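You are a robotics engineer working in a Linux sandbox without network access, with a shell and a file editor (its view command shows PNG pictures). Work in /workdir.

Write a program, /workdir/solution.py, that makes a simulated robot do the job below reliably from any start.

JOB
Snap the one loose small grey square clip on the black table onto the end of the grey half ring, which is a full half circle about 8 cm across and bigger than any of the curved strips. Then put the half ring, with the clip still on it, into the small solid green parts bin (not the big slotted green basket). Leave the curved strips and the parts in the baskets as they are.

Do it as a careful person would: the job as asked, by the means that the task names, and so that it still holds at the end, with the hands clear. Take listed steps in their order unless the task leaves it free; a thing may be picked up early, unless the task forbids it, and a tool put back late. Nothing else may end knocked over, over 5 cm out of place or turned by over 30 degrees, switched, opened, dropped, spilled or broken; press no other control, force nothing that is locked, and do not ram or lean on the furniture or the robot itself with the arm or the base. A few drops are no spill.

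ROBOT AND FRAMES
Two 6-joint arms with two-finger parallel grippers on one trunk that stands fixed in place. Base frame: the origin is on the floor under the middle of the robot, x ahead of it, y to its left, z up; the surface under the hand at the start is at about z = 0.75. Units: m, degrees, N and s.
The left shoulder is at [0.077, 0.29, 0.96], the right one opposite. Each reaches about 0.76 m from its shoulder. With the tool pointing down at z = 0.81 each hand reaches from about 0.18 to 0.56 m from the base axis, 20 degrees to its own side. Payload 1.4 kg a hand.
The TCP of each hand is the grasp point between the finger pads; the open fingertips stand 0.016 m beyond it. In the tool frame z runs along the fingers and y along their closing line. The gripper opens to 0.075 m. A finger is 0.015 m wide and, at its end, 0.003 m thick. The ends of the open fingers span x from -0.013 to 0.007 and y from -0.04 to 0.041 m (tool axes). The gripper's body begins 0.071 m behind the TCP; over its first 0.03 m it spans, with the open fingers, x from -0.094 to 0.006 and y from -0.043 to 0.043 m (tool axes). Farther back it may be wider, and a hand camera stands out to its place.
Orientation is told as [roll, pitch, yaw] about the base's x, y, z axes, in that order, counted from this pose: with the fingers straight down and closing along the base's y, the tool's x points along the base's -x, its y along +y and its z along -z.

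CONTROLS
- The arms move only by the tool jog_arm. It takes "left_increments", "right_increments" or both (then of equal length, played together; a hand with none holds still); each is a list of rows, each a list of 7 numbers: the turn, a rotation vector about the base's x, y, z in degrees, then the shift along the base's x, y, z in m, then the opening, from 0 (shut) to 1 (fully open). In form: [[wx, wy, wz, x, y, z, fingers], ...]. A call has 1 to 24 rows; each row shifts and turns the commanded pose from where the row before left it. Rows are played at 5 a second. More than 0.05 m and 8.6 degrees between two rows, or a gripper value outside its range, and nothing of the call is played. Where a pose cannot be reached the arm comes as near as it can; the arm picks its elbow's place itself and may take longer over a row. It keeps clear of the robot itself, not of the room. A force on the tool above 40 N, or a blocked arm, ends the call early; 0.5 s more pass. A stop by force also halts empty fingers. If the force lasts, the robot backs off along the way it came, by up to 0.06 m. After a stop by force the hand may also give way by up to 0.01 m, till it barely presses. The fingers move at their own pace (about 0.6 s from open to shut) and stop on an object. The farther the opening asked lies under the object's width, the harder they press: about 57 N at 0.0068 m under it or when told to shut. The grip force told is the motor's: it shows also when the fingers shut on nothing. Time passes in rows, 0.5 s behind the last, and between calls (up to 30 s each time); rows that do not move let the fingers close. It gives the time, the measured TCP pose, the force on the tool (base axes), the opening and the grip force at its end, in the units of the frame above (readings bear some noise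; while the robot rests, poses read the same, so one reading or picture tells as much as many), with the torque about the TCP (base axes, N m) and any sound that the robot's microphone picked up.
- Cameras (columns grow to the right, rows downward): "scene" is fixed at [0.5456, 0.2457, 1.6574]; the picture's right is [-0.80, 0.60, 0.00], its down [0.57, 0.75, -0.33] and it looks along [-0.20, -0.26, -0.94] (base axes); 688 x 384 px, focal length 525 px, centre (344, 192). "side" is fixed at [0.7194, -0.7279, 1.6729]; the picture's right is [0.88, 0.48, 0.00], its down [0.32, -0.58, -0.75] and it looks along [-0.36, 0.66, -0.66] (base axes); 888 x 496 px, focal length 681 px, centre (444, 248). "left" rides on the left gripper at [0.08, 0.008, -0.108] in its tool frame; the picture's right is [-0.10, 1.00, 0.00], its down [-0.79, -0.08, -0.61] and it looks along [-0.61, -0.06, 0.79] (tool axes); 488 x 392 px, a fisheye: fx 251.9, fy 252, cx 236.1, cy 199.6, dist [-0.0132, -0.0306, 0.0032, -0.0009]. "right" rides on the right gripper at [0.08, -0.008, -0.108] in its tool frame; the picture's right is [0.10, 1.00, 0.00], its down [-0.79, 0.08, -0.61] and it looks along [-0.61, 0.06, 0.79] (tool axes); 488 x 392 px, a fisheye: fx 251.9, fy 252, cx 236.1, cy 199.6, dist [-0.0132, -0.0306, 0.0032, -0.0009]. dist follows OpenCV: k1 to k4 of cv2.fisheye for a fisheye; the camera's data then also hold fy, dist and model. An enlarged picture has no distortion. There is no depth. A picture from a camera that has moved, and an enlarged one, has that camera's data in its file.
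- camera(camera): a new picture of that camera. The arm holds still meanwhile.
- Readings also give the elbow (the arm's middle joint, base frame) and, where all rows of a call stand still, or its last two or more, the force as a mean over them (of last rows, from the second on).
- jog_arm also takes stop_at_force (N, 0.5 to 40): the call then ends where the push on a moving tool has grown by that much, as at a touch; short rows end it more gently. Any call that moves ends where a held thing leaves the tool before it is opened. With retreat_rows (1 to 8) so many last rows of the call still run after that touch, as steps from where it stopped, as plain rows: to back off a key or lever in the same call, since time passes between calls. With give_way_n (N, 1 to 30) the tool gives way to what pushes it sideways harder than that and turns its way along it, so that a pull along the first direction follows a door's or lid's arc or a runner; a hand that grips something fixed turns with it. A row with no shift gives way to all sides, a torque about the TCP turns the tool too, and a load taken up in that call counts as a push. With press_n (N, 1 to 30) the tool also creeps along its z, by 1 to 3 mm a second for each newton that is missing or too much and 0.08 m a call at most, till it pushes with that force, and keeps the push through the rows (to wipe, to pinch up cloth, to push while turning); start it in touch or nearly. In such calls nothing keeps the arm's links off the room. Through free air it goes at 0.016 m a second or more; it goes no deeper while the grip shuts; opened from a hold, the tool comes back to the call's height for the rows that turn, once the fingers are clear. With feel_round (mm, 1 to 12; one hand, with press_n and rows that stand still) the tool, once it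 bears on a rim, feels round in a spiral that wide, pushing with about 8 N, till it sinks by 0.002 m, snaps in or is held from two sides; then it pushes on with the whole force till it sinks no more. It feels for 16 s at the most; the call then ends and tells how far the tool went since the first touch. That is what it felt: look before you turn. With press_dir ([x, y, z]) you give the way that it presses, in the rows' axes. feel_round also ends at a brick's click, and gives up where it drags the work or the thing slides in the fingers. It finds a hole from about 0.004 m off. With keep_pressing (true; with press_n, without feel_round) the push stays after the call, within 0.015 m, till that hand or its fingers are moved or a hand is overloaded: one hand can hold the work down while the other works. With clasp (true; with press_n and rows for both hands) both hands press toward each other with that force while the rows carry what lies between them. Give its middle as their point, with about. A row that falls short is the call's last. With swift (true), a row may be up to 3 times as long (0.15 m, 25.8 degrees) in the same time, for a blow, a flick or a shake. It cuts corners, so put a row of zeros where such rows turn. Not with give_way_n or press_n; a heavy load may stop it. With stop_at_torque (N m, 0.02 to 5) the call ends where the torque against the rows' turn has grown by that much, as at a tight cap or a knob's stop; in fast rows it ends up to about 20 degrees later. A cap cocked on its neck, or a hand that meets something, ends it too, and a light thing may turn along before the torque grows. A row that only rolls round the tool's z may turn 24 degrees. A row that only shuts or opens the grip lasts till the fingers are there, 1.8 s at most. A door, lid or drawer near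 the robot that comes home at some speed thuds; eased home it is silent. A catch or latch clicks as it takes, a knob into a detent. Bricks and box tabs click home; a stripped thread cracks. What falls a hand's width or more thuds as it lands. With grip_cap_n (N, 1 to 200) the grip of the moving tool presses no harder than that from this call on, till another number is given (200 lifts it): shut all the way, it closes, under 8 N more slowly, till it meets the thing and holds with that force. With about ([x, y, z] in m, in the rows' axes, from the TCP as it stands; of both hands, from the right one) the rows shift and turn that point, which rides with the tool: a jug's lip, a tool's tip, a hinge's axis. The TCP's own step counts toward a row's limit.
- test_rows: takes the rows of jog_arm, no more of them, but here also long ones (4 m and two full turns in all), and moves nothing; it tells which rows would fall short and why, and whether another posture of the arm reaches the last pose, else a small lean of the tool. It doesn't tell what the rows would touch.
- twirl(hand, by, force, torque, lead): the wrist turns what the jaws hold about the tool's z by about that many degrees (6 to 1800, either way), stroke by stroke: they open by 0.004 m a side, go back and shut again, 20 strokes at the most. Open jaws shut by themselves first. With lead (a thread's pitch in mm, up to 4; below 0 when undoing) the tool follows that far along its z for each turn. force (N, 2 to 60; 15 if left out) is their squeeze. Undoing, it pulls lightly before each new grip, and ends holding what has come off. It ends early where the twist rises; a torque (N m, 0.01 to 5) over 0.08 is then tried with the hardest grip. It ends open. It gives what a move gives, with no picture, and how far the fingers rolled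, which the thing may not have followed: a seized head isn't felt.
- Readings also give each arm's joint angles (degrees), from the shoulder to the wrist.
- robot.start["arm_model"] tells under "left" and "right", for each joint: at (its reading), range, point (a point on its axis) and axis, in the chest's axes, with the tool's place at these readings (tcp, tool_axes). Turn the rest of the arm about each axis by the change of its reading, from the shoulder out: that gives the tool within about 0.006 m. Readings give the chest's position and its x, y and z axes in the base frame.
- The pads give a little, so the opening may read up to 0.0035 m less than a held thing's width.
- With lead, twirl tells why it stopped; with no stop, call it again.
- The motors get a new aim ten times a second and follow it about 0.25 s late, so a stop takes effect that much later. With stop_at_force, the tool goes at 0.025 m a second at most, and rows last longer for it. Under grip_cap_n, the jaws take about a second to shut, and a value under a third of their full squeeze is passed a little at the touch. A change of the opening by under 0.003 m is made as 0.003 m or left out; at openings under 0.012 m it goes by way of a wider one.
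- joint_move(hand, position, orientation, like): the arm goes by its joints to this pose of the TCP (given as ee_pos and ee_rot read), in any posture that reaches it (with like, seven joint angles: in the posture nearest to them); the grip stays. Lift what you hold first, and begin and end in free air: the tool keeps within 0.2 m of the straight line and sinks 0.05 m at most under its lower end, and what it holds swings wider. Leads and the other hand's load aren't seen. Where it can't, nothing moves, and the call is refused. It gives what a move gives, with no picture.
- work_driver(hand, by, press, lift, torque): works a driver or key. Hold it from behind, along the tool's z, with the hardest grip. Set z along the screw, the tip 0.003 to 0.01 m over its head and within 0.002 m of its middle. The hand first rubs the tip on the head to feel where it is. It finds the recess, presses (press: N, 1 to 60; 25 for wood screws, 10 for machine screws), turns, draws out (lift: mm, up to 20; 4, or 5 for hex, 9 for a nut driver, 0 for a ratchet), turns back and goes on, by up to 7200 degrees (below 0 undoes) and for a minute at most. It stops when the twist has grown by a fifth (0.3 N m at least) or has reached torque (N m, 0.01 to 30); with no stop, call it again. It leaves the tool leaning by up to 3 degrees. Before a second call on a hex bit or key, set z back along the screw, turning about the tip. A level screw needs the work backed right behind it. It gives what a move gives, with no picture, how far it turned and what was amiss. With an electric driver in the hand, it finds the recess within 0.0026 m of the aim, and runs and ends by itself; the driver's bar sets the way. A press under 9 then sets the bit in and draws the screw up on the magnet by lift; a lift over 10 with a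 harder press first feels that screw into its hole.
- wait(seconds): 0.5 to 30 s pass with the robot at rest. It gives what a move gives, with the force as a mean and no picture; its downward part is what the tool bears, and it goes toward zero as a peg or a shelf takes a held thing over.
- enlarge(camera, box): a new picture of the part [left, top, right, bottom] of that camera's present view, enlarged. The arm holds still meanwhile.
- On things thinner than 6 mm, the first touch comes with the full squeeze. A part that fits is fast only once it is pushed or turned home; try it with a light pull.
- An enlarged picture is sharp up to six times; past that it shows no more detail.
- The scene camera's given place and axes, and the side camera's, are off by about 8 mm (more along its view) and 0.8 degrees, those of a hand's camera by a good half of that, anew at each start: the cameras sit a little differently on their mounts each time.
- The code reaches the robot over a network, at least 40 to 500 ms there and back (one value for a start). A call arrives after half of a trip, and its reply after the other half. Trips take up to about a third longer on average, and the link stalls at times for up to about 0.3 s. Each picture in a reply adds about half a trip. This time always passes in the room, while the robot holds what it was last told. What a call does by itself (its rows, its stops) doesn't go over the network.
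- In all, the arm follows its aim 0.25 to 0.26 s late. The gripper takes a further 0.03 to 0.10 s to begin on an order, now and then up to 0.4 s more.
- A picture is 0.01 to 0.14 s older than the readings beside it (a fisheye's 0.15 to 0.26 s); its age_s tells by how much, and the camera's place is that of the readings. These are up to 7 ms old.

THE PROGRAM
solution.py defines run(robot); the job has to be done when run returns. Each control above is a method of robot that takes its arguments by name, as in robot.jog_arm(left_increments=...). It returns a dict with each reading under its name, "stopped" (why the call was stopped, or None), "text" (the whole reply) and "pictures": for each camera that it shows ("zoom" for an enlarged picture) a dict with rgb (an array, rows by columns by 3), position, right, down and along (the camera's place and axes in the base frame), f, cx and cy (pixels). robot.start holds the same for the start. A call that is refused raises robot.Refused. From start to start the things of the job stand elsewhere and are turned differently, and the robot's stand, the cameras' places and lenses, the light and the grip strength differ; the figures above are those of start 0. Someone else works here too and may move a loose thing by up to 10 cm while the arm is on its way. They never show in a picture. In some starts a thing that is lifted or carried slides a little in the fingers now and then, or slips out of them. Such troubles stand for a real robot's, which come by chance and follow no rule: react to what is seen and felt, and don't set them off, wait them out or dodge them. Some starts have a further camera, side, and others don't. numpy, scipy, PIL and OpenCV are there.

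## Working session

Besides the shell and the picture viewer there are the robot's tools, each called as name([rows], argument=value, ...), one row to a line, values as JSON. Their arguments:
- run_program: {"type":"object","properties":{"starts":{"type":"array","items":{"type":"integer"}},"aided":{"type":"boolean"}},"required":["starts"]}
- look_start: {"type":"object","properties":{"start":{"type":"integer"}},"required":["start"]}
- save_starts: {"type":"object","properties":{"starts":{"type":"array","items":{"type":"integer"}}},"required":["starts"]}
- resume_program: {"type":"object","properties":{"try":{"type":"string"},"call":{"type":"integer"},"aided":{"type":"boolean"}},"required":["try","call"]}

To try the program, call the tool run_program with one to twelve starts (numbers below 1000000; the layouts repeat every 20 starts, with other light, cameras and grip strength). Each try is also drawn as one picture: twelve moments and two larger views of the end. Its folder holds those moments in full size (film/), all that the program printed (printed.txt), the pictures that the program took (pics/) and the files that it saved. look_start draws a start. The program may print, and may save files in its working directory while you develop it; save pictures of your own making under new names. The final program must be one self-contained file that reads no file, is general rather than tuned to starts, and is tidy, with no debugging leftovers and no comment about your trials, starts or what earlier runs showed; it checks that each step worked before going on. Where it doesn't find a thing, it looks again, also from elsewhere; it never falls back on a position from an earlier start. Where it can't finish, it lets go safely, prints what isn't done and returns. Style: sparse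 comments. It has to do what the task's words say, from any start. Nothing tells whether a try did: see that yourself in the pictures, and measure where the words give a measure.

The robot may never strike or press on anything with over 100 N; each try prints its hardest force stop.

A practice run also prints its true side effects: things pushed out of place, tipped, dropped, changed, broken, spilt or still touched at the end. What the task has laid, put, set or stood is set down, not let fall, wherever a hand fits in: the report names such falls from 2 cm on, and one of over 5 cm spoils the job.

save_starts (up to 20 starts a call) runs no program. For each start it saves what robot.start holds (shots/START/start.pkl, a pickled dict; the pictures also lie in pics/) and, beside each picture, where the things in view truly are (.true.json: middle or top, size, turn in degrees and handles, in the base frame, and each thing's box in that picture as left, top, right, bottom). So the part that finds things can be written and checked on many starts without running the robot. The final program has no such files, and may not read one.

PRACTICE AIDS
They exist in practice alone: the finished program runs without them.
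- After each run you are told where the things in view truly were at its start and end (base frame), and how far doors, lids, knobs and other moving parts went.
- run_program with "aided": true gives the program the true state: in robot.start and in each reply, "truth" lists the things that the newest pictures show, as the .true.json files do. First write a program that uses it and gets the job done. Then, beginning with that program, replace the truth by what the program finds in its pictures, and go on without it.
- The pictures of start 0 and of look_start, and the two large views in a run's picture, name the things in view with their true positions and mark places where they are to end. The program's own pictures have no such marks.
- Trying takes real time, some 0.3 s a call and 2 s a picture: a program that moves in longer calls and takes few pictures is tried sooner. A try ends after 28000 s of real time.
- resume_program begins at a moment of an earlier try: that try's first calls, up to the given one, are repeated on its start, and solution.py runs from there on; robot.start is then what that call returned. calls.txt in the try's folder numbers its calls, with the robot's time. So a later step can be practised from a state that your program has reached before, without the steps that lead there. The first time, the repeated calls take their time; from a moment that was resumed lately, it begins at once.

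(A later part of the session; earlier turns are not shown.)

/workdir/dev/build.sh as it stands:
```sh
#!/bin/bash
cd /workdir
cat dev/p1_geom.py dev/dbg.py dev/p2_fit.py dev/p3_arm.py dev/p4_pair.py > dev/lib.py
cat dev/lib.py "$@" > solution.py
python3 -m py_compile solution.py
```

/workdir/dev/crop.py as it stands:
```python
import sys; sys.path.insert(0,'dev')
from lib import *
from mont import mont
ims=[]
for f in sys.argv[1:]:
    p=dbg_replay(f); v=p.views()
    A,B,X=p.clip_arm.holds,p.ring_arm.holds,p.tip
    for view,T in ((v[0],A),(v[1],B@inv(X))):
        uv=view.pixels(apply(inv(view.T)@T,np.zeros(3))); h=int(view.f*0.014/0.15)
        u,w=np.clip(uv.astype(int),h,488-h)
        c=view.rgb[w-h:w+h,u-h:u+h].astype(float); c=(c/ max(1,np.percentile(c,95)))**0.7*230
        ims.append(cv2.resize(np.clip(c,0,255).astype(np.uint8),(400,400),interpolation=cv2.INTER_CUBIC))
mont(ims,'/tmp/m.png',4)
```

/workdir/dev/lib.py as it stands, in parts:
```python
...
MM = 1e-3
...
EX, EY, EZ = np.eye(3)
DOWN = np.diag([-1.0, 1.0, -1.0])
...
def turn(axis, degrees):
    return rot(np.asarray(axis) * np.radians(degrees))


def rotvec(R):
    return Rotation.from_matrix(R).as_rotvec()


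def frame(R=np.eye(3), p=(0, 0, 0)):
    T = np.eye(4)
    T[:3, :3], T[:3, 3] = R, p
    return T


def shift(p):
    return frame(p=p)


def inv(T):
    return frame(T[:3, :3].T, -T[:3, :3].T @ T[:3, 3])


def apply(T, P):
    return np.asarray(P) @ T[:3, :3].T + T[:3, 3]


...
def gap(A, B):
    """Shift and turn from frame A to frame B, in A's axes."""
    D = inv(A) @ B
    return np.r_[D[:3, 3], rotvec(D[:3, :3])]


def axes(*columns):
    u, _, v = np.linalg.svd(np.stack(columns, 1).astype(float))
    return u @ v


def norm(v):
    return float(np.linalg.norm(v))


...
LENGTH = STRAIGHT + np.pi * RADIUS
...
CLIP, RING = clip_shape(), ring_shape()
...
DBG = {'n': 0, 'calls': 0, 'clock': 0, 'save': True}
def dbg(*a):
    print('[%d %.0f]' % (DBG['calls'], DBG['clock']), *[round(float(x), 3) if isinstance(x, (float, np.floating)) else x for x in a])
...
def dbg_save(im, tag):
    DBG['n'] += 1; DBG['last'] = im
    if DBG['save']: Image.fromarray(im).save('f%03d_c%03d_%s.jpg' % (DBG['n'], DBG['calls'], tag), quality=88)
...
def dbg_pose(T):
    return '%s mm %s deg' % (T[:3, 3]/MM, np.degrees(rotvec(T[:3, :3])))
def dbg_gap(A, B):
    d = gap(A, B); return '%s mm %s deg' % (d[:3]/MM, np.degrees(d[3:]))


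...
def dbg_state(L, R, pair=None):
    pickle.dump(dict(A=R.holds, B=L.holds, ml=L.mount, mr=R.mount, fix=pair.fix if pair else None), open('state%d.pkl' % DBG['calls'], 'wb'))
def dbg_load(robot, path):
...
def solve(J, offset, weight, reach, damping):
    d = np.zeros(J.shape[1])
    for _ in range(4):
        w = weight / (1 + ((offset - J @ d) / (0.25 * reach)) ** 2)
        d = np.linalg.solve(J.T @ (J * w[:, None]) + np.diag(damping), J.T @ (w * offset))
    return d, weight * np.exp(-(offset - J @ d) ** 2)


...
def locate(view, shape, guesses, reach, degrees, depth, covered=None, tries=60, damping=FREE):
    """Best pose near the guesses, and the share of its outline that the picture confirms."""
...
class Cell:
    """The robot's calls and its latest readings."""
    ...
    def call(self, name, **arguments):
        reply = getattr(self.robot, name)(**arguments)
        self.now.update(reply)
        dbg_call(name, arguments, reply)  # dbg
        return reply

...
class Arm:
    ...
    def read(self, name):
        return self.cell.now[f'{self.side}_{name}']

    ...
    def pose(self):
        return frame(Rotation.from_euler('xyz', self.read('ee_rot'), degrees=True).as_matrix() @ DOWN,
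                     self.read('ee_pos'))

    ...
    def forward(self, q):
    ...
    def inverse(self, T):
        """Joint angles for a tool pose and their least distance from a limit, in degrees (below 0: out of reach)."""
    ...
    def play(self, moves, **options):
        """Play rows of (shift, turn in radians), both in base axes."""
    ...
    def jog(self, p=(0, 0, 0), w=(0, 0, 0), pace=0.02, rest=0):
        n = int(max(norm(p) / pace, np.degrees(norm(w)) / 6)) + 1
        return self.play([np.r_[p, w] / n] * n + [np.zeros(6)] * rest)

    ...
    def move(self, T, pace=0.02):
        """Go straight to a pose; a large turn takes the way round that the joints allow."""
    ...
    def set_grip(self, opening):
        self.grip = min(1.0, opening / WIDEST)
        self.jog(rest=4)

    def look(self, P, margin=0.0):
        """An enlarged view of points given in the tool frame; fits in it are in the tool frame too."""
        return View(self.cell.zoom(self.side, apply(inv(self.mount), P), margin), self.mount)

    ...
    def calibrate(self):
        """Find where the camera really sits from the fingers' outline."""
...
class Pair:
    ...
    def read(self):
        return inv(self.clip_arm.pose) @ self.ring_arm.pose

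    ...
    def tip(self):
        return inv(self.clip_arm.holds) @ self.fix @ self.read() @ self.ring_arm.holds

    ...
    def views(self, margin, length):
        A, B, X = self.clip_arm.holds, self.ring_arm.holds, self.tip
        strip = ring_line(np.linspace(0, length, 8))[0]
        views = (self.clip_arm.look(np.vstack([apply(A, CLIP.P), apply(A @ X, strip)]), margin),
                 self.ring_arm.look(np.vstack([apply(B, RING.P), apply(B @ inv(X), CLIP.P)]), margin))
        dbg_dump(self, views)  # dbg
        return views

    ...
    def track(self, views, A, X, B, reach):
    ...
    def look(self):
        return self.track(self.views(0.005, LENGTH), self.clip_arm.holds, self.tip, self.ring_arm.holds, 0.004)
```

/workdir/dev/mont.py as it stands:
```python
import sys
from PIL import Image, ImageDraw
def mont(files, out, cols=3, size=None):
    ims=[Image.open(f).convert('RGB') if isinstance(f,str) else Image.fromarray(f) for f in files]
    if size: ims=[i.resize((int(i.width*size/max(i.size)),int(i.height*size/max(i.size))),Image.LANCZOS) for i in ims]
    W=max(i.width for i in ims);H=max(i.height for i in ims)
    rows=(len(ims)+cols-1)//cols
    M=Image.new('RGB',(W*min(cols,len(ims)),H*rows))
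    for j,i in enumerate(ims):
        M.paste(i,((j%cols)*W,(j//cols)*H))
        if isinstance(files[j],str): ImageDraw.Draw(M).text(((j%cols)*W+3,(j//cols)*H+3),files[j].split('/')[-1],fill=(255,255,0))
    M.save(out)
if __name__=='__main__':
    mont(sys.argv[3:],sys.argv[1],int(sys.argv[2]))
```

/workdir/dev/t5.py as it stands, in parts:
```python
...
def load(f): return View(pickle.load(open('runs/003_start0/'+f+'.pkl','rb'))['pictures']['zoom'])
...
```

```bash
cd /workdir; cat > dev/e5.py <<'E'


def run(robot):
    n = 107 if robot.start['clock'] < 110 else 112 if robot.start['clock'] < 115 else 117
    cell, L, R, pair = dbg_load(robot, '015_start0/state%d.pkl' % n)
    C = (R.pose @ R.holds)[:3, :3]
    A0, B0, L0, R0 = R.holds, L.holds, L.pose, R.pose
    done = {107: 8, 112: 20, 117: 32}[n]
    for k, mm in enumerate([done] + [5] * 5):
        d = -C @ EX * mm * MM / 2; done -= mm
        r = cell.call('jog_arm', left_increments=[[0, 0, 0, *map(float, -d), 0]] * 2 + [[0] * 7] * 3, right_increments=[[0, 0, 0, *map(float, d), 0]] * 2 + [[0] * 7] * 3)
        dbg(done, 'L', (L.pose - L0)[:3, 3] @ C / MM, L.read('contact_force') @ C, 'R', (R.pose - R0)[:3, 3] @ C / MM, R.read('contact_force') @ C, '%.4f' % L.opening)
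        if k in (5,): pair.look()
E
dev/build.sh dev/e5.py
```

```text
(no output)
```

resume_program(try="runs/015_start0", call=107)

```text
start 0: the program ran to its end; ended at 119 s after 8 calls; force stops 0; side effects: half ring is still touched; clip is still touched; picture: runs/018_start0/film.png
truly, at the start (base frame, m): half ring middle [0.402, -0.025, 0.754], turned -103.0 degrees; green spare bin middle [0.527, 0.166, 0.787], turned -178.0 degrees; grey clip middle [0.377, -0.17, 0.752], turned -90.0 degrees; counter key middle [0.429, -0.29, 0.808], slid to -0.0 (shut 0.0, open 0.006); tally counter middle [0.425, -0.29, 0.773], turned -90.0 degrees; reset knob middle [0.427, -0.319, 0.78], turned to -0.0 degrees (shut 0.0, open 360.0)
truly, at the end (base frame, m): half ring middle [0.299, 0.009, 0.797], turned -84.0 degrees; green spare bin middle [0.527, 0.166, 0.787], turned -178.0 degrees; grey clip middle [0.357, -0.018, 0.822], turned -82.0 degrees; counter key middle [0.429, -0.29, 0.808], slid to -0.0 (shut 0.0, open 0.006); tally counter middle [0.425, -0.29, 0.773], turned -90.0 degrees; reset knob middle [0.427, -0.319, 0.78], turned to -0.0 degrees (shut 0.0, open 360.0); curved strip middle [0.682, 0.041, 0.751], turned -147.0 degrees; small screwdriver middle [0.666, -0.235, 0.757], turned -140.0 degrees; curved strip middle [0.744, 0.004, 0.76], turned 150.0 degrees; short curved strip middle [0.748, -0.028, 0.751], turned 18.0 degrees; short curved strip middle [0.729, 0.083, 0.754], turned 159.0 degrees; short curved strip middle [0.745, 0.025, 0.756], turned -32.0 degrees; long curved strip middle [0.737, 0.059, 0.767], turned 125.0 degrees; short curved strip middle [0.743, 0.043, 0.756], turned -37.0 degrees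; short curved strip middle [0.722, 0.118, 0.756], turned 145.0 degrees; short curved strip middle [0.754, 0.013, 0.761], turned -109.0 degrees
truly, parts that move: counter key slides from 0 (shut) to 6 (open) mm: -0 at the start, -0 to -0 on the way, -0 at the end; reset knob turns from 0 (shut) to 360 (open) degrees: -0 at the start, -0 to -0 on the way, -0 at the end
[108 111] 0 L [0.98 0.61 1.42] [-1.64  1.07  2.76] R [-0.81  0.03  0.57] [ 2.71  0.11 -0.52] 0.0025
[109 112] -5 L [1.08 0.71 0.86] [-3.32  1.31  0.98] R [-3.8  -0.49  0.15] [ 3.78 -0.35  1.28] 0.0025
[110 114] -10 L [5.39 1.62 0.43] [-3.63  1.7   1.2 ] R [-7.1  -0.45 -0.17] [ 2.8  -0.87  0.17] 0.0025
[111 116] -15 L [11.61  1.52 -1.59] [-3.22  1.91  0.81] R [-14.18  -3.37  -0.21] [ 3.7  -1.03  0.29] 0.0025
[112 117] -20 L [17.32  1.65 -2.07] [-2.62  2.    0.76] R [-18.96  -4.06  -1.4 ] [ 3.21 -1.43  0.07] 0.0025
[113 119] -25 L [21.92  1.51 -1.89] [-2.53  2.53  1.  ] R [-23.68  -3.67  -0.17] [ 2.3  -0.76  0.32] 0.0025
[115 119] pair [0.68 0.98 0.66 0.76] X [37.39  1.57 -0.53] mm [-0.92  2.05 -1.35] deg
```

resume_program(try="runs/015_start0", call=112)

```text
start 0: the program ran to its end; ended at 124 s after 8 calls; force stops 0; side effects: half ring is still touched; clip is still touched; picture: runs/019_start0/film.png
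truly, at the start (base frame, m): half ring middle [0.402, -0.025, 0.754], turned -103.0 degrees; green spare bin middle [0.527, 0.166, 0.787], turned -178.0 degrees; grey clip middle [0.377, -0.17, 0.752], turned -90.0 degrees; counter key middle [0.429, -0.29, 0.808], slid to -0.0 (shut 0.0, open 0.006); tally counter middle [0.425, -0.29, 0.773], turned -90.0 degrees; reset knob middle [0.427, -0.319, 0.78], turned to -0.0 degrees (shut 0.0, open 360.0)
truly, at the end (base frame, m): half ring middle [0.299, 0.01, 0.796], turned -84.0 degrees; green spare bin middle [0.527, 0.166, 0.787], turned -178.0 degrees; grey clip middle [0.357, -0.02, 0.822], turned -82.0 degrees; counter key middle [0.429, -0.29, 0.808], slid to -0.0 (shut 0.0, open 0.006); tally counter middle [0.425, -0.29, 0.773], turned -90.0 degrees; reset knob middle [0.427, -0.319, 0.78], turned to -0.0 degrees (shut 0.0, open 360.0); curved strip middle [0.682, 0.041, 0.751], turned -147.0 degrees; small screwdriver middle [0.666, -0.235, 0.757], turned -140.0 degrees; curved strip middle [0.744, 0.004, 0.76], turned 150.0 degrees; short curved strip middle [0.748, -0.028, 0.751], turned 18.0 degrees; short curved strip middle [0.729, 0.083, 0.754], turned 159.0 degrees; short curved strip middle [0.745, 0.025, 0.756], turned -32.0 degrees; long curved strip middle [0.737, 0.059, 0.767], turned 125.0 degrees; short curved strip middle [0.743, 0.043, 0.756], turned -37.0 degrees; short curved strip middle [0.722, 0.118, 0.756], turned 145.0 degrees; short curved strip middle [0.754, 0.013, 0.761], turned -109.0 degrees
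truly, parts that move: counter key slides from 0 (shut) to 6 (open) mm: -0 at the start, -0 to -0 on the way, -0 at the end; reset knob turns from 0 (shut) to 360 (open) degrees: -0 at the start, -0 to -0 on the way, -0 at the end
[113 116] 0 L [-0.91 -0.06  0.24] [-2.33  1.79  2.66] R [-5.61 -2.6  -1.5 ] [ 2.72 -0.3  -0.39] 0.0027
[114 117] -5 L [ 1.19 -0.17  0.3 ] [-3.46  1.72  0.82] R [-5.8  -3.12 -1.39] [ 3.86 -0.05  1.21] 0.0025
[115 119] -10 L [ 5.23  0.25 -0.78] [-3.47  1.7   0.96] R [-9.97 -3.37 -2.15] [ 2.81 -0.82  0.1 ] 0.0025
[116 121] -15 L [13.13  0.98 -3.6 ] [-3.36  1.88  0.71] R [-17.68  -5.27  -1.31] [ 3.8  -0.9   0.34] 0.0025
[117 122] -20 L [17.42  0.76 -2.99] [-2.66  1.98  0.67] R [-21.79  -4.34  -1.44] [ 3.46 -0.9   1.55] 0.0025
[118 124] -25 L [22.3   0.87 -2.58] [-4.49  2.82  0.97] R [-26.09  -4.24  -1.72] [ 2.3  -0.81  0.45] 0.0025
[120 124] pair [0.69 0.97 0.43 0.67] X [38.05  0.02 -0.52] mm [-0.62  2.17 -1.11] deg
```

```bash
cd /workdir; cat > dev/e5.py <<'E'


def run(robot):
    cell, L, R, pair = dbg_load(robot, '015_start0/state129.pkl')
    DBG['calls'] = 133
    C = (R.pose @ R.holds)[:3, :3]
    L.play([np.r_[-C @ EX * 0.003, 0, 0, 0]]); R.play([np.r_[C @ EX * 0.003, 0, 0, 0]])
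    R.set_grip(0.018)
    pair.views(0.005, LENGTH)
    R.set_grip(0)
    A0, B0, L0, R0 = R.holds, L.holds, L.pose, R.pose
    done = 3
    for k, mm in enumerate([8] * 10):
        d = -C @ EX * mm * MM / 2; done -= mm
        r = cell.call('jog_arm', left_increments=[[0, 0, 0, *map(float, -d), 0]] * 2 + [[0] * 7] * 3, right_increments=[[0, 0, 0, *map(float, d), 0]] * 2 + [[0] * 7] * 3)
        dbg(done, 'L', (L.pose - L0)[:3, 3] @ C / MM, L.read('contact_force') @ C, 'R', (R.pose - R0)[:3, 3] @ C / MM, R.read('contact_force') @ C, '%.4f' % L.opening)
        if k in (2, 5): pair.views(0.005, LENGTH)
        if (L.pose - R.pose - L0 + R0)[:3, 3] @ C[:, 0] > 0.03 or r['stopped']: break
    pair.views(0.005, LENGTH)
E
dev/build.sh dev/e5.py
```

```text
(no output)
```

resume_program(try="runs/016_start0", call=133)

```text
start 0: the program ran to its end; ended at 148 s after 13 calls; force stops 0; side effects: half ring is still touched; picture: runs/020_start0/film.png
truly, at the start (base frame, m): half ring middle [0.402, -0.025, 0.754], turned -103.0 degrees; green spare bin middle [0.527, 0.166, 0.787], turned -178.0 degrees; grey clip middle [0.377, -0.17, 0.752], turned -90.0 degrees; counter key middle [0.429, -0.29, 0.808], slid to -0.0 (shut 0.0, open 0.006); tally counter middle [0.425, -0.29, 0.773], turned -90.0 degrees; reset knob middle [0.427, -0.319, 0.78], turned to -0.0 degrees (shut 0.0, open 360.0)
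truly, at the end (base frame, m): half ring middle [0.302, 0.015, 0.791], turned -83.0 degrees; green spare bin middle [0.527, 0.166, 0.787], turned -178.0 degrees; grey clip middle [0.318, -0.012, 0.813], turned -83.0 degrees; counter key middle [0.429, -0.29, 0.808], slid to -0.0 (shut 0.0, open 0.006); tally counter middle [0.425, -0.29, 0.773], turned -90.0 degrees; reset knob middle [0.427, -0.319, 0.78], turned to -0.0 degrees (shut 0.0, open 360.0); curved strip middle [0.682, 0.041, 0.751], turned -147.0 degrees; small screwdriver middle [0.666, -0.235, 0.757], turned -140.0 degrees; curved strip middle [0.744, 0.004, 0.76], turned 150.0 degrees; short curved strip middle [0.748, -0.028, 0.751], turned 18.0 degrees; short curved strip middle [0.745, 0.025, 0.756], turned -32.0 degrees; long curved strip middle [0.737, 0.059, 0.767], turned 125.0 degrees; short curved strip middle [0.729, 0.083, 0.754], turned 159.0 degrees; short curved strip middle [0.743, 0.043, 0.756], turned -37.0 degrees; short curved strip middle [0.722, 0.118, 0.756], turned 145.0 degrees; short curved strip middle [0.754, 0.013, 0.761], turned -109.0 degrees
truly, parts that move: counter key slides from 0 (shut) to 6 (open) mm: -0 at the start, -0 to -0 on the way, -0 at the end; reset knob turns from 0 (shut) to 360 (open) degrees: -0 at the start, -0 to -0 on the way, -0 at the end
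[140 144] -5 L [ 8.62  1.57 -9.83] [-3.87  2.1  -0.26] R [-2.69  0.61  0.94] [ 3.69 -0.78  0.53] 0.0027
[141 145] -13 L [16.9   0.13 -9.24] [-2.76  2.66  0.68] R [-11.7    0.13   1.78] [ 3.39 -0.57  0.14] 0.0027
[142 147] -21 L [ 25.7   -0.13 -10.26] [-2.37  1.67  0.53] R [-20.11  -0.49   1.95] [ 3.89 -0.74  0.25] 0.0027
```

```bash
cd /workdir; tail -1 runs/020_start0/calls.txt; cat > dev/e5.py <<'E'


def run(robot):
    cell, L, R, pair = dbg_load(robot, '015_start0/state129.pkl')
    DBG['calls'] = 146
    R.jog([0.03, -0.08, 0.08])
    B = L.holds
    view = L.look(apply(B, RING.P), 0.015)
    score, B = locate(view, RING, [B], 0.01, 12, 0.005, L.covers, 60)
    best = None
    for az in range(0, 360, 15):
        y = turn(EZ, az) @ EY
        for tilt in (25, 35):
            Rr = turn(np.cross(y, EZ), -tilt) @ axes(EZ, y, np.cross(EZ, y))
            T = frame(Rr, [0.33, 0.05, 0.87]) @ inv(B)
            q, m = L.inverse(T)
            if T[2, 2] < 0 and (best is None or m > best[0]): best = m, T, az, tilt
    dbg(best[0], best[2:], (best[1] @ B)[:3, 0])
    L.jog([0, 0.03, 0.05]); L.move(best[1])
    dbg('x axis', (L.pose @ B)[:3, 0])
    L.play([np.r_[0, 0, s * 0.03, 0, 0, 0] for s in (1, -1) * 5], swift=True)
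    cell.call('wait', seconds=3)
    view = L.look(apply(B, RING.P), 0.015); dbg_save(view.rgb, 'L')
E
dev/build.sh dev/e5.py
```

```text
146 147.8 s enlarge
```

resume_program(try="runs/020_start0", call=146)

```text
start 0: the program ran to its end; ended at 163 s after 7 calls; force stops 0; side effects: half ring is still touched; picture: runs/021_start0/film.png
truly, at the start (base frame, m): half ring middle [0.402, -0.025, 0.754], turned -103.0 degrees; green spare bin middle [0.527, 0.166, 0.787], turned -178.0 degrees; grey clip middle [0.377, -0.17, 0.752], turned -90.0 degrees; counter key middle [0.429, -0.29, 0.808], slid to -0.0 (shut 0.0, open 0.006); tally counter middle [0.425, -0.29, 0.773], turned -90.0 degrees; reset knob middle [0.427, -0.319, 0.78], turned to -0.0 degrees (shut 0.0, open 360.0)
truly, at the end (base frame, m): half ring middle [0.298, 0.039, 0.903], turned -90.0 degrees; green spare bin middle [0.527, 0.166, 0.787], turned -178.0 degrees; grey clip middle [0.405, -0.043, 0.752], turned -150.0 degrees; counter key middle [0.429, -0.29, 0.808], slid to -0.0 (shut 0.0, open 0.006); tally counter middle [0.425, -0.29, 0.773], turned -90.0 degrees; reset knob middle [0.427, -0.319, 0.78], turned to -0.0 degrees (shut 0.0, open 360.0); small screwdriver middle [0.666, -0.235, 0.757], turned -140.0 degrees; curved strip middle [0.682, 0.041, 0.751], turned -147.0 degrees; parts scale middle [0.5, -0.468, 0.759], turned -90.0 degrees; short curved strip middle [0.748, -0.028, 0.751], turned 18.0 degrees; curved strip middle [0.744, 0.004, 0.76], turned 150.0 degrees; short curved strip middle [0.767, -0.103, 0.758], turned -168.0 degrees; curved strip middle [0.766, -0.038, 0.755], turned 27.0 degrees; curved strip middle [0.763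, -0.075, 0.754], turned -180.0 degrees; short curved strip middle [0.745, 0.025, 0.756], turned -32.0 degrees; parts scale tare button middle [0.414, -0.523, 0.769], slid to -0.0 (shut 0.0, open 0.002)
truly, parts that move: counter key slides from 0 (shut) to 6 (open) mm: -0 at the start, -0 to -0 on the way, -0 at the end; reset knob turns from 0 (shut) to 360 (open) degrees: -0 at the start, -0 to -0 on the way, -0 at the end; parts scale tare button slides from 0 (shut) to 2 (open) mm: -0 at the start, -0 to -0 on the way, -0 at the end
[148 150] 35.875 (180, 35) [-0.   -0.57  0.82]
[150 157] TEXT heard: thud
[150 157] x axis [-0.02 -0.58  0.81]
```

```bash
cd /workdir; cat > dev/t8.py <<'E'
import sys; sys.path.insert(0,'dev')
from lib import *
class Rb: pass
r=Rb(); r.start=pickle.load(open('shots/0/start.pkl','rb'))
cell=Cell(r); L=Arm(cell,'left'); R=Arm(cell,'right')
log=pickle.load(open('runs/015_start0/log.pkl','rb'))
s=pickle.load(open('runs/014_start0/state103.pkl','rb'))
cell.now.update(log[0]); C=(R.pose@s['A'])[:3,:3]
for a,sg in ((L,-1),(R,1)):
    cell.now.update(log[0]); T0=a.pose; q0=a.joints; print(a.side, 'tool axes in clip frame'); print(C.T@T0[:3,:3])
    for k,l in enumerate(log):
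        if k%3!=1: continue
        cell.now.update(l); T,J=a.forward(a.joints)
        w=np.r_[a.read('contact_force'),a.read('ft_torque')]
        qc=a.inverse(shift(sg*C[:,0]*0.004*k)@a.forward(q0)[0])[0]
        print(k,'rot',np.degrees(rotvec(a.pose[:3,:3]@T0[:3,:3].T))@C,'M',w[3:]@C,'tau',J.T@w,'qc-q',np.degrees(qc-a.joints))
E
python3 dev/t8.py
```

```text
left tool axes in clip frame
[[ 0.35 -0.93 -0.08]
 [ 0.03 -0.08  1.  ]
 [-0.94 -0.35  0.  ]]
1 rot [-0.02  0.03 -0.82] M [0.05 0.07 0.18] tau [ 0.99  0.26  1.72  1.01 -0.38  0.13] qc-q [-0.16  0.02 -0.21 -0.36  0.57 -0.03]
4 rot [ 0.1   1.19 -3.43] M [0.08 0.33 0.21] tau [ 1.93  0.52  2.44  1.36 -0.68 -0.02] qc-q [-0.91  0.3  -0.59 -1.71  2.33  1.21]
7 rot [ 0.27  1.4  -5.83] M [0.07 0.43 0.35] tau [ 2.97 -0.15  2.42  1.52 -1.09  0.02] qc-q [-1.39  0.31 -0.76 -3.01  3.92  1.5 ]
10 rot [ 0.6   1.29 -8.16] M [0.29 0.7  0.43] tau [ 3.2   0.2   3.33  1.89 -1.13 -0.21] qc-q [-1.8   0.27 -1.03 -4.25  5.55  1.74]
13 rot [  0.38   0.57 -10.21] M [0.2  0.68 0.39] tau [ 4.29  0.24  3.67  2.22 -1.53 -0.07] qc-q [-2.36  0.25 -1.3  -5.84  6.62  1.52]
right tool axes in clip frame
[[ 1.    0.01 -0.01]
 [ 0.01 -1.    0.  ]
 [-0.01 -0.   -1.  ]]
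1 rot [ 0.1   0.22 -0.39] M [-0.03 -0.07 -0.11] tau [-1.43  0.18 -1.08 -0.5   0.69  0.03] qc-q [ 0.25 -0.54  0.37  0.01 -0.08 -0.27]
4 rot [ 0.61  2.01 -1.15] M [-0.08 -0.16 -0.37] tau [-2.12  0.41 -1.74 -0.69  1.04  0.26] qc-q [ 0.91 -0.64  0.85  0.54 -1.21 -1.33]
7 rot [ 1.57  4.31 -0.85] M [-0.12 -0.24 -0.42] tau [-2.55  0.47 -1.83 -0.68  1.16  0.28] qc-q [ 1.44 -0.6   1.37  1.47 -3.21 -1.74]
10 rot [ 2.09  6.72 -0.25] M [-0.22 -0.31 -0.45] tau [-3.3   0.67 -2.25 -0.84  1.54  0.25] qc-q [ 1.92 -0.62  1.53  2.87 -4.86 -2.  ]
13 rot [2.46 8.97 0.82] M [-0.08 -0.24 -0.48] tau [-3.8   0.19 -3.2  -1.18  1.89  0.29] qc-q [ 2.36 -0.71  1.84  4.25 -6.47 -1.79]
```

```bash
cd /workdir; cat > dev/e6.py <<'E'


STIFF = np.array([80, 80, 80, 10, 10, 10.])

class Load:
    def __init__(self, arm):
        self.arm, self.q0, self.offset = arm, arm.joints, np.zeros(6)
    def rows(self, force, point, n, twist=np.zeros(6)):
        arm = self.arm
        T, J = arm.forward(arm.joints)
        goal = J.T @ np.r_[force, np.cross(point - arm.pose[:3, 3], force)] / STIFF
        dq = np.linalg.solve(J, twist)
        way = [arm.forward(self.q0 + self.offset + (dq + goal - self.offset) * k / n)[0] for k in range(n + 1)]
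        self.offset, self.q0 = goal, self.q0 + dq
        return [[*map(float, np.degrees(rotvec(b[:3, :3] @ a[:3, :3].T))), *map(float, (b - a)[:3, 3]), 0.0] for a, b in zip(way, way[1:])] + [[0.0] * 7] * 2

def run(robot):
    cell, L, R, pair = dbg_load(robot, '014_start0/state103.pkl')
    A0, B0, L0, R0 = R.holds, L.holds, L.pose, R.pose
    l, r = Load(L), Load(R)
    for F in (3, 6, 9, 12, 15, 18, 21, 24, 27):
        C = (R.pose @ R.holds)[:3, :3]; CL = (L.pose @ L.holds @ inv(pair.tip))[:3, :3]
        pl, pr = (L.pose @ L.holds)[:3, 3], apply(R.pose @ R.holds, [-0.004, 0, 0])
        w = -CL @ rotvec(pair.tip[:3, :3])
        reply = cell.call('jog_arm', left_increments=l.rows(-F * CL[:, 0], pl, 3, np.r_[np.cross(w, L.pose[:3, 3] - pl), w]), right_increments=r.rows(F * C[:, 0], pr, 3))
        dbg(F, 'L', (L.pose - L0)[:3, 3] @ C / MM, L.read('contact_force') @ CL, 'R', (R.pose - R0)[:3, 3] @ C / MM, R.read('contact_force') @ C, '%.4f' % L.opening)
        dbg('read', dbg_pose(pair.tip))
        views = pair.views(0.005, LENGTH)
        B = locate(views[1], RING, [L.holds], 0.003, 4, 0.001, L.covers, 24)[1]
        pair.track(views, R.holds, frame(pair.tip[:3, :3], [-0.0042, 0, 0]), B, 0.003)
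        dbg('slip', dbg_gap(A0, R.holds), dbg_gap(B0, L.holds))
        dbg_state(L, R, pair)
        if reply['stopped'] or 'heard' in reply['text']: break
E
dev/build.sh dev/e6.py
```

```text
(no output)
```

resume_program(try="runs/014_start0", call=103)

```text
start 0: the program ran to its end; ended at 118 s after 15 calls; force stops 0; side effects: half ring is still touched; clip is still touched; picture: runs/022_start0/film.png
truly, at the start (base frame, m): half ring middle [0.402, -0.025, 0.754], turned -103.0 degrees; green spare bin middle [0.527, 0.166, 0.787], turned -178.0 degrees; grey clip middle [0.377, -0.17, 0.752], turned -90.0 degrees; counter key middle [0.429, -0.29, 0.808], slid to -0.0 (shut 0.0, open 0.006); tally counter middle [0.425, -0.29, 0.773], turned -90.0 degrees; reset knob middle [0.427, -0.319, 0.78], turned to -0.0 degrees (shut 0.0, open 360.0)
truly, at the end (base frame, m): half ring middle [0.32, 0.011, 0.801], turned -83.0 degrees; green spare bin middle [0.527, 0.166, 0.787], turned -178.0 degrees; grey clip middle [0.335, -0.023, 0.818], turned -84.0 degrees; counter key middle [0.429, -0.29, 0.808], slid to -0.0 (shut 0.0, open 0.006); tally counter middle [0.425, -0.29, 0.773], turned -90.0 degrees; reset knob middle [0.427, -0.319, 0.78], turned to -0.0 degrees (shut 0.0, open 360.0); curved strip middle [0.682, 0.041, 0.751], turned -147.0 degrees; small screwdriver middle [0.666, -0.235, 0.757], turned -140.0 degrees; curved strip middle [0.744, 0.004, 0.76], turned 150.0 degrees; short curved strip middle [0.748, -0.028, 0.751], turned 18.0 degrees; short curved strip middle [0.729, 0.083, 0.754], turned 159.0 degrees; short curved strip middle [0.745, 0.025, 0.756], turned -32.0 degrees; long curved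 strip middle [0.737, 0.059, 0.767], turned 125.0 degrees; short curved strip middle [0.743, 0.043, 0.756], turned -37.0 degrees; short curved strip middle [0.722, 0.118, 0.756], turned 145.0 degrees; short curved strip middle [0.754, 0.013, 0.761], turned -109.0 degrees
truly, parts that move: counter key slides from 0 (shut) to 6 (open) mm: -0 at the start, -0 to -0 on the way, -0 at the end; reset knob turns from 0 (shut) to 360 (open) degrees: -0 at the start, -0 to -0 on the way, -0 at the end
[104 107] 3 L [-1.4  -0.42 -0.07] [ 4.92 -2.35 -1.18] R [ 0.69  0.07 -0.78] [-0.28 -0.91  2.21] 0.0025
[104 107] read [-6.52 -0.47 -0.77] mm [-0.09  0.67  0.52] deg
[106 107] pair [0.64 0.82 0.62 0.73] X [-4.19  0.03  0.17] mm [ 0.33  0.9  -0.26] deg
[106 107] slip [-0.22  0.   -0.37] mm [ 0.22  0.14 -0.  ] deg [-0.01 -0.09  0.03] mm [0.1  0.01 0.08] deg
[107 110] 6 L [-1.89 -0.62  0.19] [ 8.39 -2.5  -2.08] R [ 1.99  0.64 -0.69] [-5.09 -0.43  1.04] 0.0025
[107 110] read [-6.49 -0.58 -0.52] mm [ 0.1   0.25 -0.07] deg
[109 110] pair [0.62 0.79 0.59 0.71] X [-4.18  0.02  0.16] mm [ 0.25 -0.14 -0.23] deg
[109 110] slip [-0.19 -0.01 -0.28] mm [0.23 0.3  0.01] deg [0.02 0.03 0.07] mm [0.07 0.05 0.02] deg
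[110 112] 9 L [-3.29 -0.99  0.22] [10.5  -1.73 -1.94] R [ 3.49  1.34 -0.58] [-5.76 -1.43  2.96] 0.0025
[110 112] read [-7.45 -1.   -0.53] mm [-0.2  -0.2   0.52] deg
[112 112] pair [0.63 0.73 0.59 0.73] X [-4.64 -0.09  0.61] mm [ 0.06 -0.92  0.26] deg
[112 112] slip [-0.14  0.07 -0.35] mm [-0.15  0.09  0.1 ] deg [ 0.02 -0.79 -0.02] mm [ 0.45 -0.04  0.33] deg
[113 115] 12 L [-4.99 -1.45 -0.52] [12.83 -3.05 -1.48] R [ 4.45  2.51 -0.93] [-12.44  -0.07   2.98] 0.0025
[113 115] read [-7.19 -1.49  0.29] mm [-0.21 -0.18  0.84] deg
[115 115] pair [0.65 0.79 0.58 0.71] X [-4.61  0.04  0.67] mm [ 0.23 -0.1  -0.06] deg
[115 115] slip [-0.37  0.02 -0.58] mm [0.37 0.3  0.01] deg [ 0.05 -0.38  0.05] mm [0.41 0.03 0.  ] deg
[116 118] STOPPED jog_arm stopped in row 5 (left hand): the arm was blocked; the commanded pose is now the measured one
[116 118] TEXT stops so far: 1
[116 118] TEXT stopped in row 5 (left hand): the arm was blocked; the commanded pose is now the measured one
[116 118] 15 L [ 5.56 -1.79 -4.87] [ 1.2  -0.53  0.48] R [-3.92  4.14 -2.29] [-0.29 -0.11  0.2 ] 0.0025
[116 118] read [14.65 -2.73 -0.69] mm [-1.09 -2.8  -4.26] deg
[118 118] pair [0.69 0.29 0.56 0.76] X [-3.69 -3.66 -2.61] mm [-2.5  -1.8  -1.04] deg
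[118 118] slip [-0.25  0.06 -0.43] mm [ 0.51  0.49 -0.  ] deg [0.03 0.39 0.05] mm [-0.1   0.04 -0.28] deg
```

```bash
cd /workdir; cat > dev/t9.py <<'E'
import sys; sys.path.insert(0,'dev')
from lib import *
class Rb: pass
r=Rb(); r.start=pickle.load(open('shots/0/start.pkl','rb'))
cell=Cell(r); L=Arm(cell,'left'); R=Arm(cell,'right')
log=pickle.load(open('runs/015_start0/log.pkl','rb'))
s=pickle.load(open('runs/014_start0/state103.pkl','rb'))
cell.now.update(log[0]); C=(R.pose@s['A'])[:3,:3]; p=apply(R.pose@s['A'],[-.004,0,0])
K=np.array([80,80,80,10,10,10.])
for a,sg in ((L,-1),(R,1)):
  for F in (12,15):
    T,J=a.forward(a.joints); f=sg*F*C[:,0]
    dq=J.T@np.r_[f,np.cross(p-a.pose[:3,3],f)]/K
    T2=a.forward(a.joints+dq)[0]
    print(a.side,F,np.degrees(dq),norm((T2-T)[:3,3]),np.degrees(norm(gap(T,T2)[3:])))
E
python3 dev/t9.py; python3 dev/crop.py runs/022_start0/views106.pkl runs/022_start0/views115.pkl
```

```text
left 12 [ -2.8   -0.88  -2.4  -11.12   9.65  -1.4 ] 0.08816079705839185 18.611394593911676
left 15 [ -3.5   -1.1   -3.   -13.89  12.06  -1.75] 0.11043495080348856 23.276715219099753
right 12 [ 2.36  1.14  2.96 10.84 -7.12  0.02] 0.06752749186308844 17.071943153404085
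right 15 [ 2.95  1.43  3.69 13.55 -8.89  0.03] 0.08308426319145013 21.296296954310375
```

View /tmp/m.png

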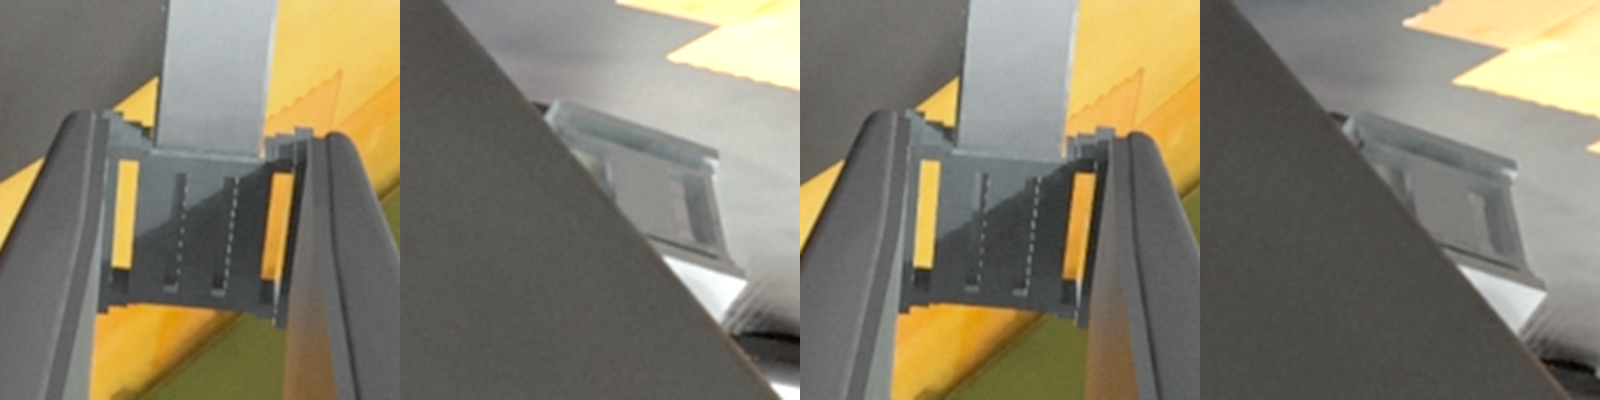

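```bash
cd /workdir; python3 - <<'E'
s=open('/workdir/dev/e6.py').read()
s=s[:s.index("def run(robot)")].replace(" + [[0.0] * 7] * 2","")+'''def run(robot):
    cell, L, R, pair = dbg_load(robot, '014_start0/state103.pkl')
    A0, B0, L0, R0 = R.holds, L.holds, L.pose, R.pose
    l, r = Load(L), Load(R)
    for Fs in ((3, 6, 6), (9, 12, 15, 18, 14, 10, 6, 6), (9, 12, 15, 18, 21, 24, 20, 15, 10, 6, 6), (10, 14, 18, 22, 26, 30, 25, 20, 15, 10, 6, 6)):
        C = (R.pose @ R.holds)[:3, :3]; CL = (L.pose @ L.holds @ inv(pair.tip))[:3, :3]
        pl, pr = (L.pose @ L.holds)[:3, 3], apply(R.pose @ R.holds, [-0.004, 0, 0])
        w = -CL @ rotvec(pair.tip[:3, :3])
        rl, rr = [], []
        for k, F in enumerate(Fs):
            rl += l.rows(-F * CL[:, 0], pl, 1, np.r_[np.cross(w, L.pose[:3, 3] - pl), w] * (k == 0)); rr += r.rows(F * C[:, 0], pr, 1)
        reply = cell.call('jog_arm', left_increments=rl, right_increments=rr)
        dbg(max(Fs), 'L', (L.pose - L0)[:3, 3] @ C / MM, L.read('contact_force') @ CL, 'R', (R.pose - R0)[:3, 3] @ C / MM, R.read('contact_force') @ C, '%.4f' % L.opening)
        dbg('read', dbg_pose(pair.tip))
        views = pair.views(0.005, LENGTH)
        B = locate(views[1], RING, [L.holds], 0.003, 4, 0.001, L.covers, 24)[1]
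        pair.track(views, R.holds, frame(pair.tip[:3, :3], [-0.0042, 0, 0]), B, 0.003)
        dbg('slip', dbg_gap(A0, R.holds), dbg_gap(B0, L.holds))
        dbg_state(L, R, pair)
        if reply['stopped'] or 'heard' in reply['text']: break
'''
open('/workdir/dev/e6.py','w').write(s)
E
dev/build.sh dev/e6.py
```

```text
(no output)
```

resume_program(try="runs/014_start0", call=103)

```text
start 0: the program ran to its end; ended at 111 s after 6 calls; force stops 0; side effects: half ring is still touched; clip is still touched; picture: runs/023_start0/film.png
truly, at the start (base frame, m): half ring middle [0.402, -0.025, 0.754], turned -103.0 degrees; green spare bin middle [0.527, 0.166, 0.787], turned -178.0 degrees; grey clip middle [0.377, -0.17, 0.752], turned -90.0 degrees; counter key middle [0.429, -0.29, 0.808], slid to -0.0 (shut 0.0, open 0.006); tally counter middle [0.425, -0.29, 0.773], turned -90.0 degrees; reset knob middle [0.427, -0.319, 0.78], turned to -0.0 degrees (shut 0.0, open 360.0)
truly, at the end (base frame, m): half ring middle [0.32, 0.008, 0.802], turned -83.0 degrees; green spare bin middle [0.527, 0.166, 0.787], turned -178.0 degrees; grey clip middle [0.337, -0.02, 0.822], turned -83.0 degrees; counter key middle [0.429, -0.29, 0.808], slid to -0.0 (shut 0.0, open 0.006); tally counter middle [0.425, -0.29, 0.773], turned -90.0 degrees; reset knob middle [0.427, -0.319, 0.78], turned to -0.0 degrees (shut 0.0, open 360.0); curved strip middle [0.682, 0.041, 0.751], turned -147.0 degrees; small screwdriver middle [0.666, -0.235, 0.757], turned -140.0 degrees; curved strip middle [0.744, 0.004, 0.76], turned 150.0 degrees; short curved strip middle [0.748, -0.028, 0.751], turned 18.0 degrees; short curved strip middle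 [0.729, 0.083, 0.754], turned 159.0 degrees; long curved strip middle [0.737, 0.059, 0.767], turned 125.0 degrees; short curved strip middle [0.745, 0.025, 0.756], turned -32.0 degrees; short curved strip middle [0.743, 0.043, 0.756], turned -37.0 degrees; short curved strip middle [0.722, 0.118, 0.756], turned 145.0 degrees; short curved strip middle [0.754, 0.013, 0.761], turned -109.0 degrees
truly, parts that move: counter key slides from 0 (shut) to 6 (open) mm: -0 at the start, -0 to -0 on the way, -0 at the end; reset knob turns from 0 (shut) to 360 (open) degrees: -0 at the start, -0 to -0 on the way, -0 at the end
[104 107] 6 L [-2.3  -0.65 -0.03] [ 9.08 -0.86 -2.77] R [ 2.4   0.54 -0.13] [-3.98 -1.76  1.72] 0.0025
[104 107] read [-9.26 -1.12 -1.63] mm [-0.38  0.91  0.82] deg
[106 107] pair [0.65 0.84 0.65 0.73] X [-4.67  0.06  0.55] mm [ 0.22  0.45 -0.3 ] deg
[106 107] slip [-0.22  0.   -0.37] mm [0.22 0.14 0.09] deg [ 0.05 -0.77 -0.  ] mm [ 0.53 -0.03  0.24] deg
[107 110] TEXT heard: snap
[107 110] 18 L [-3.3  -1.14 -0.52] [ 8.8  -3.51 -2.35] R [ 1.98  0.73 -1.26] [-4.58 -0.78  1.07] 0.0025
[107 110] read [-5.57 -0.4   0.47] mm [ 0.02 -0.18  0.15] deg
[109 110] pair [0.63 0.78 0.52 0.62] X [-7.92 -0.15 -0.49] mm [ 0.08 -3.96  0.06] deg
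[109 110] slip [-0.15 -0.01 -0.22] mm [0.22 0.09 0.16] deg [-2.19 -0.62 -0.94] mm [ 0.47 -3.92  0.15] deg
```

```bash
cd /workdir; python3 dev/crop.py runs/023_start0/views106.pkl runs/023_start0/views109.pkl; sed -i "s/(9, 12, 15, 18, 14, 10, 6, 6), (9, 12, 15, 18, 21, 24, 20, 15, 10, 6, 6), /(9, 12, 15, 18, 21, 24, 20, 15, 10, 6, 6), /; s/ or 'heard' in reply\['text'\]: break/: break/" dev/e6.py; dev/build.sh dev/e6.py
```

```text
(no output)
```

View /tmp/m.png

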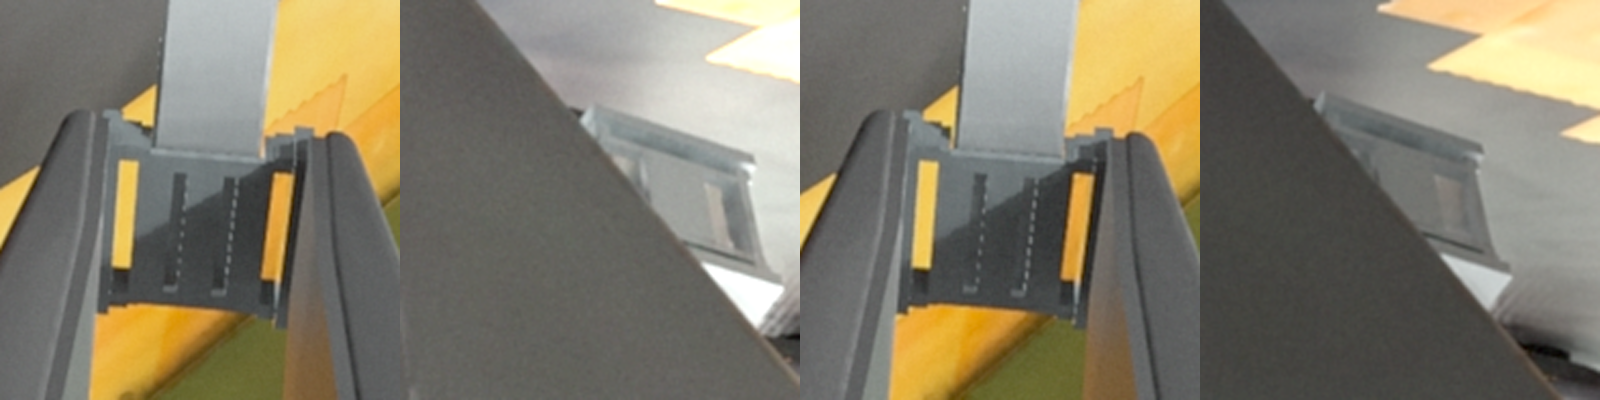

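resume_program(try="runs/014_start0", call=103)

```text
start 0: the program ran to its end; ended at 115 s after 9 calls; force stops 0; side effects: half ring is still touched; clip is still touched; picture: runs/024_start0/film.png
truly, at the start (base frame, m): half ring middle [0.402, -0.025, 0.754], turned -103.0 degrees; green spare bin middle [0.527, 0.166, 0.787], turned -178.0 degrees; grey clip middle [0.377, -0.17, 0.752], turned -90.0 degrees; counter key middle [0.429, -0.29, 0.808], slid to -0.0 (shut 0.0, open 0.006); tally counter middle [0.425, -0.29, 0.773], turned -90.0 degrees; reset knob middle [0.427, -0.319, 0.78], turned to -0.0 degrees (shut 0.0, open 360.0)
truly, at the end (base frame, m): half ring middle [0.321, 0.008, 0.801], turned -83.0 degrees; green spare bin middle [0.527, 0.166, 0.787], turned -178.0 degrees; grey clip middle [0.337, -0.02, 0.822], turned -83.0 degrees; counter key middle [0.429, -0.29, 0.808], slid to -0.0 (shut 0.0, open 0.006); tally counter middle [0.425, -0.29, 0.773], turned -90.0 degrees; reset knob middle [0.427, -0.319, 0.78], turned to -0.0 degrees (shut 0.0, open 360.0); curved strip middle [0.682, 0.041, 0.751], turned -147.0 degrees; small screwdriver middle [0.666, -0.235, 0.757], turned -140.0 degrees; curved strip middle [0.744, 0.004, 0.76], turned 150.0 degrees; short curved strip middle [0.748, -0.028, 0.751], turned 18.0 degrees; short curved strip middle [0.729, 0.083, 0.754], turned 159.0 degrees; long curved strip middle [0.737, 0.059, 0.767], turned 125.0 degrees; short curved strip middle [0.745, 0.025, 0.756], turned -32.0 degrees; short curved strip middle [0.743, 0.043, 0.756], turned -37.0 degrees; short curved strip middle [0.722, 0.118, 0.756], turned 145.0 degrees; short curved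 strip middle [0.754, 0.013, 0.761], turned -109.0 degrees
truly, parts that move: counter key slides from 0 (shut) to 6 (open) mm: -0 at the start, -0 to -0 on the way, -0 at the end; reset knob turns from 0 (shut) to 360 (open) degrees: -0 at the start, -0 to -0 on the way, -0 at the end
[104 107] 6 L [-2.3  -0.65 -0.03] [ 9.08 -0.86 -2.77] R [ 2.4   0.54 -0.13] [-3.98 -1.76  1.72] 0.0025
[104 107] read [-9.26 -1.12 -1.63] mm [-0.38  0.91  0.82] deg
[106 107] pair [0.65 0.84 0.65 0.74] X [-4.67  0.06  0.55] mm [ 0.22  0.45 -0.3 ] deg
[106 107] slip [-0.23  0.   -0.37] mm [0.22 0.13 0.09] deg [ 0.05 -0.77 -0.  ] mm [ 0.53 -0.03  0.25] deg
[107 111] TEXT heard: snap
[107 111] 24 L [-3.6  -0.62 -0.64] [ 8.52 -0.94 -1.3 ] R [ 1.88  1.01 -1.21] [-3.08 -0.88  1.25] 0.0025
[107 111] read [-5.73 -0.37  0.46] mm [0.03 0.02 0.33] deg
[109 111] pair [0.58 0.84 0.36 0.67] X [-4.43 -0.21 -0.29] mm [ 0.29 -2.13  0.3 ] deg
[109 111] slip [-0.24 -0.02 -0.4 ] mm [-0.31  0.08  0.3 ] deg [-1.34 -0.06 -0.37] mm [ 0.46 -2.27 -0.05] deg
[110 115] 30 L [-4.21 -0.99 -1.47] [ 6.85 -2.29 -1.48] R [ 1.86  1.28 -1.38] [-3.39 -0.15  0.25] 0.0025
[110 115] read [-4.39 -0.48  0.06] mm [ 0.36 -0.72  0.11] deg
[112 115] pair [0.63 0.74 0.53 0.62] X [-7.96 -0.23 -0.01] mm [ 0.09 -2.45  0.25] deg
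[112 115] slip [-0.19  0.03 -0.36] mm [0.12 0.12 0.04] deg [-2.1  -0.85 -1.03] mm [ 0.39 -3.85  0.29] deg
```

```bash
cd /workdir; cat > dev/e7.py <<'E'


def run(robot):
    cell = Cell(robot)
    cell.call('wait', seconds=0.5)
    L, R = Arm(cell, 'left'), Arm(cell, 'right')
    for a in (L, R): a.calibrate()
    out = {'mounts': (L.mount, R.mount), 'truth': robot.start.get('truth')}
    def snap(arm, tag):
        raw = cell.call('camera', camera=arm.side)['pictures'][arm.side]
        zoom = cell.call('enlarge', camera=arm.side, box=[116, 0, 356, 240])['pictures']['zoom']
        out[tag] = dict(raw=raw, zoom=zoom, pose=arm.pose, mount=arm.mount)
    L.grip = R.grip = 1.0
    R.move(frame(DOWN, [0.40, -0.17, 0.93])); snap(R, 'R1')
    R.move(frame(DOWN, [0.30, -0.30, 0.95]))
    L.move(frame(DOWN, [0.42, 0.0, 0.93])); snap(L, 'L1')
    L.move(frame(DOWN, [0.48, 0.2, 0.95])); snap(L, 'L2')
    b = [t for t in robot.start['truth'] if 'bin' in t['name']]
    if b:
        L.move(frame(DOWN, [b[0]['centre'][0] + 0.02, b[0]['centre'][1], 0.90])); snap(L, 'L3')
    pickle.dump(out, open('survey.pkl', 'wb'))
E
dev/build.sh dev/e7.py; python3 - <<'E'
import json,glob
for s in range(20):
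    seen={}
    for f in glob.glob(f'/workdir/shots/{s}/pics/*.true.json'):
        for t in json.load(open(f))['things']: seen[t['name']]=t
    print(s,*[(k[:9],seen[k]['centre'][:2],seen[k].get('yaw')) for k in seen if 'bin' in k or 'basket' in k])
E
```

```text
0 ('green spa', [0.527, 0.166], -178.0)
1 ('green spa', [0.489, 0.311], 112.0)
2 ('green spa', [0.566, 0.245], -112.0)
3 ('green spa', [0.512, 0.147], -13.0)
4 ('green spa', [0.544, 0.214], 130.0)
5 ('green spa', [0.575, 0.211], -93.0)
6 ('green spa', [0.476, 0.268], -62.0)
7 ('green spa', [0.539, 0.219], 53.0)
8 ('green spa', [0.502, 0.174], 162.0)
9 ('green spa', [0.505, 0.25], -34.0)
10 ('green spa', [0.492, 0.285], 97.0)
11 ('green spa', [0.548, 0.183], 67.0)
12 ('green spa', [0.554, 0.233], -114.0)
13 ('green spa', [0.488, 0.239], -4.0)
14 ('green spa', [0.522, 0.203], -129.0)
15 ('green spa', [0.521, 0.279], 26.0)
16 ('green spa', [0.55, 0.247], 106.0)
17 ('green spa', [0.536, 0.187], 30.0)
18 ('green spa', [0.534, 0.212], 130.0)
19 ('green spa', [0.479, 0.263], -84.0)
```

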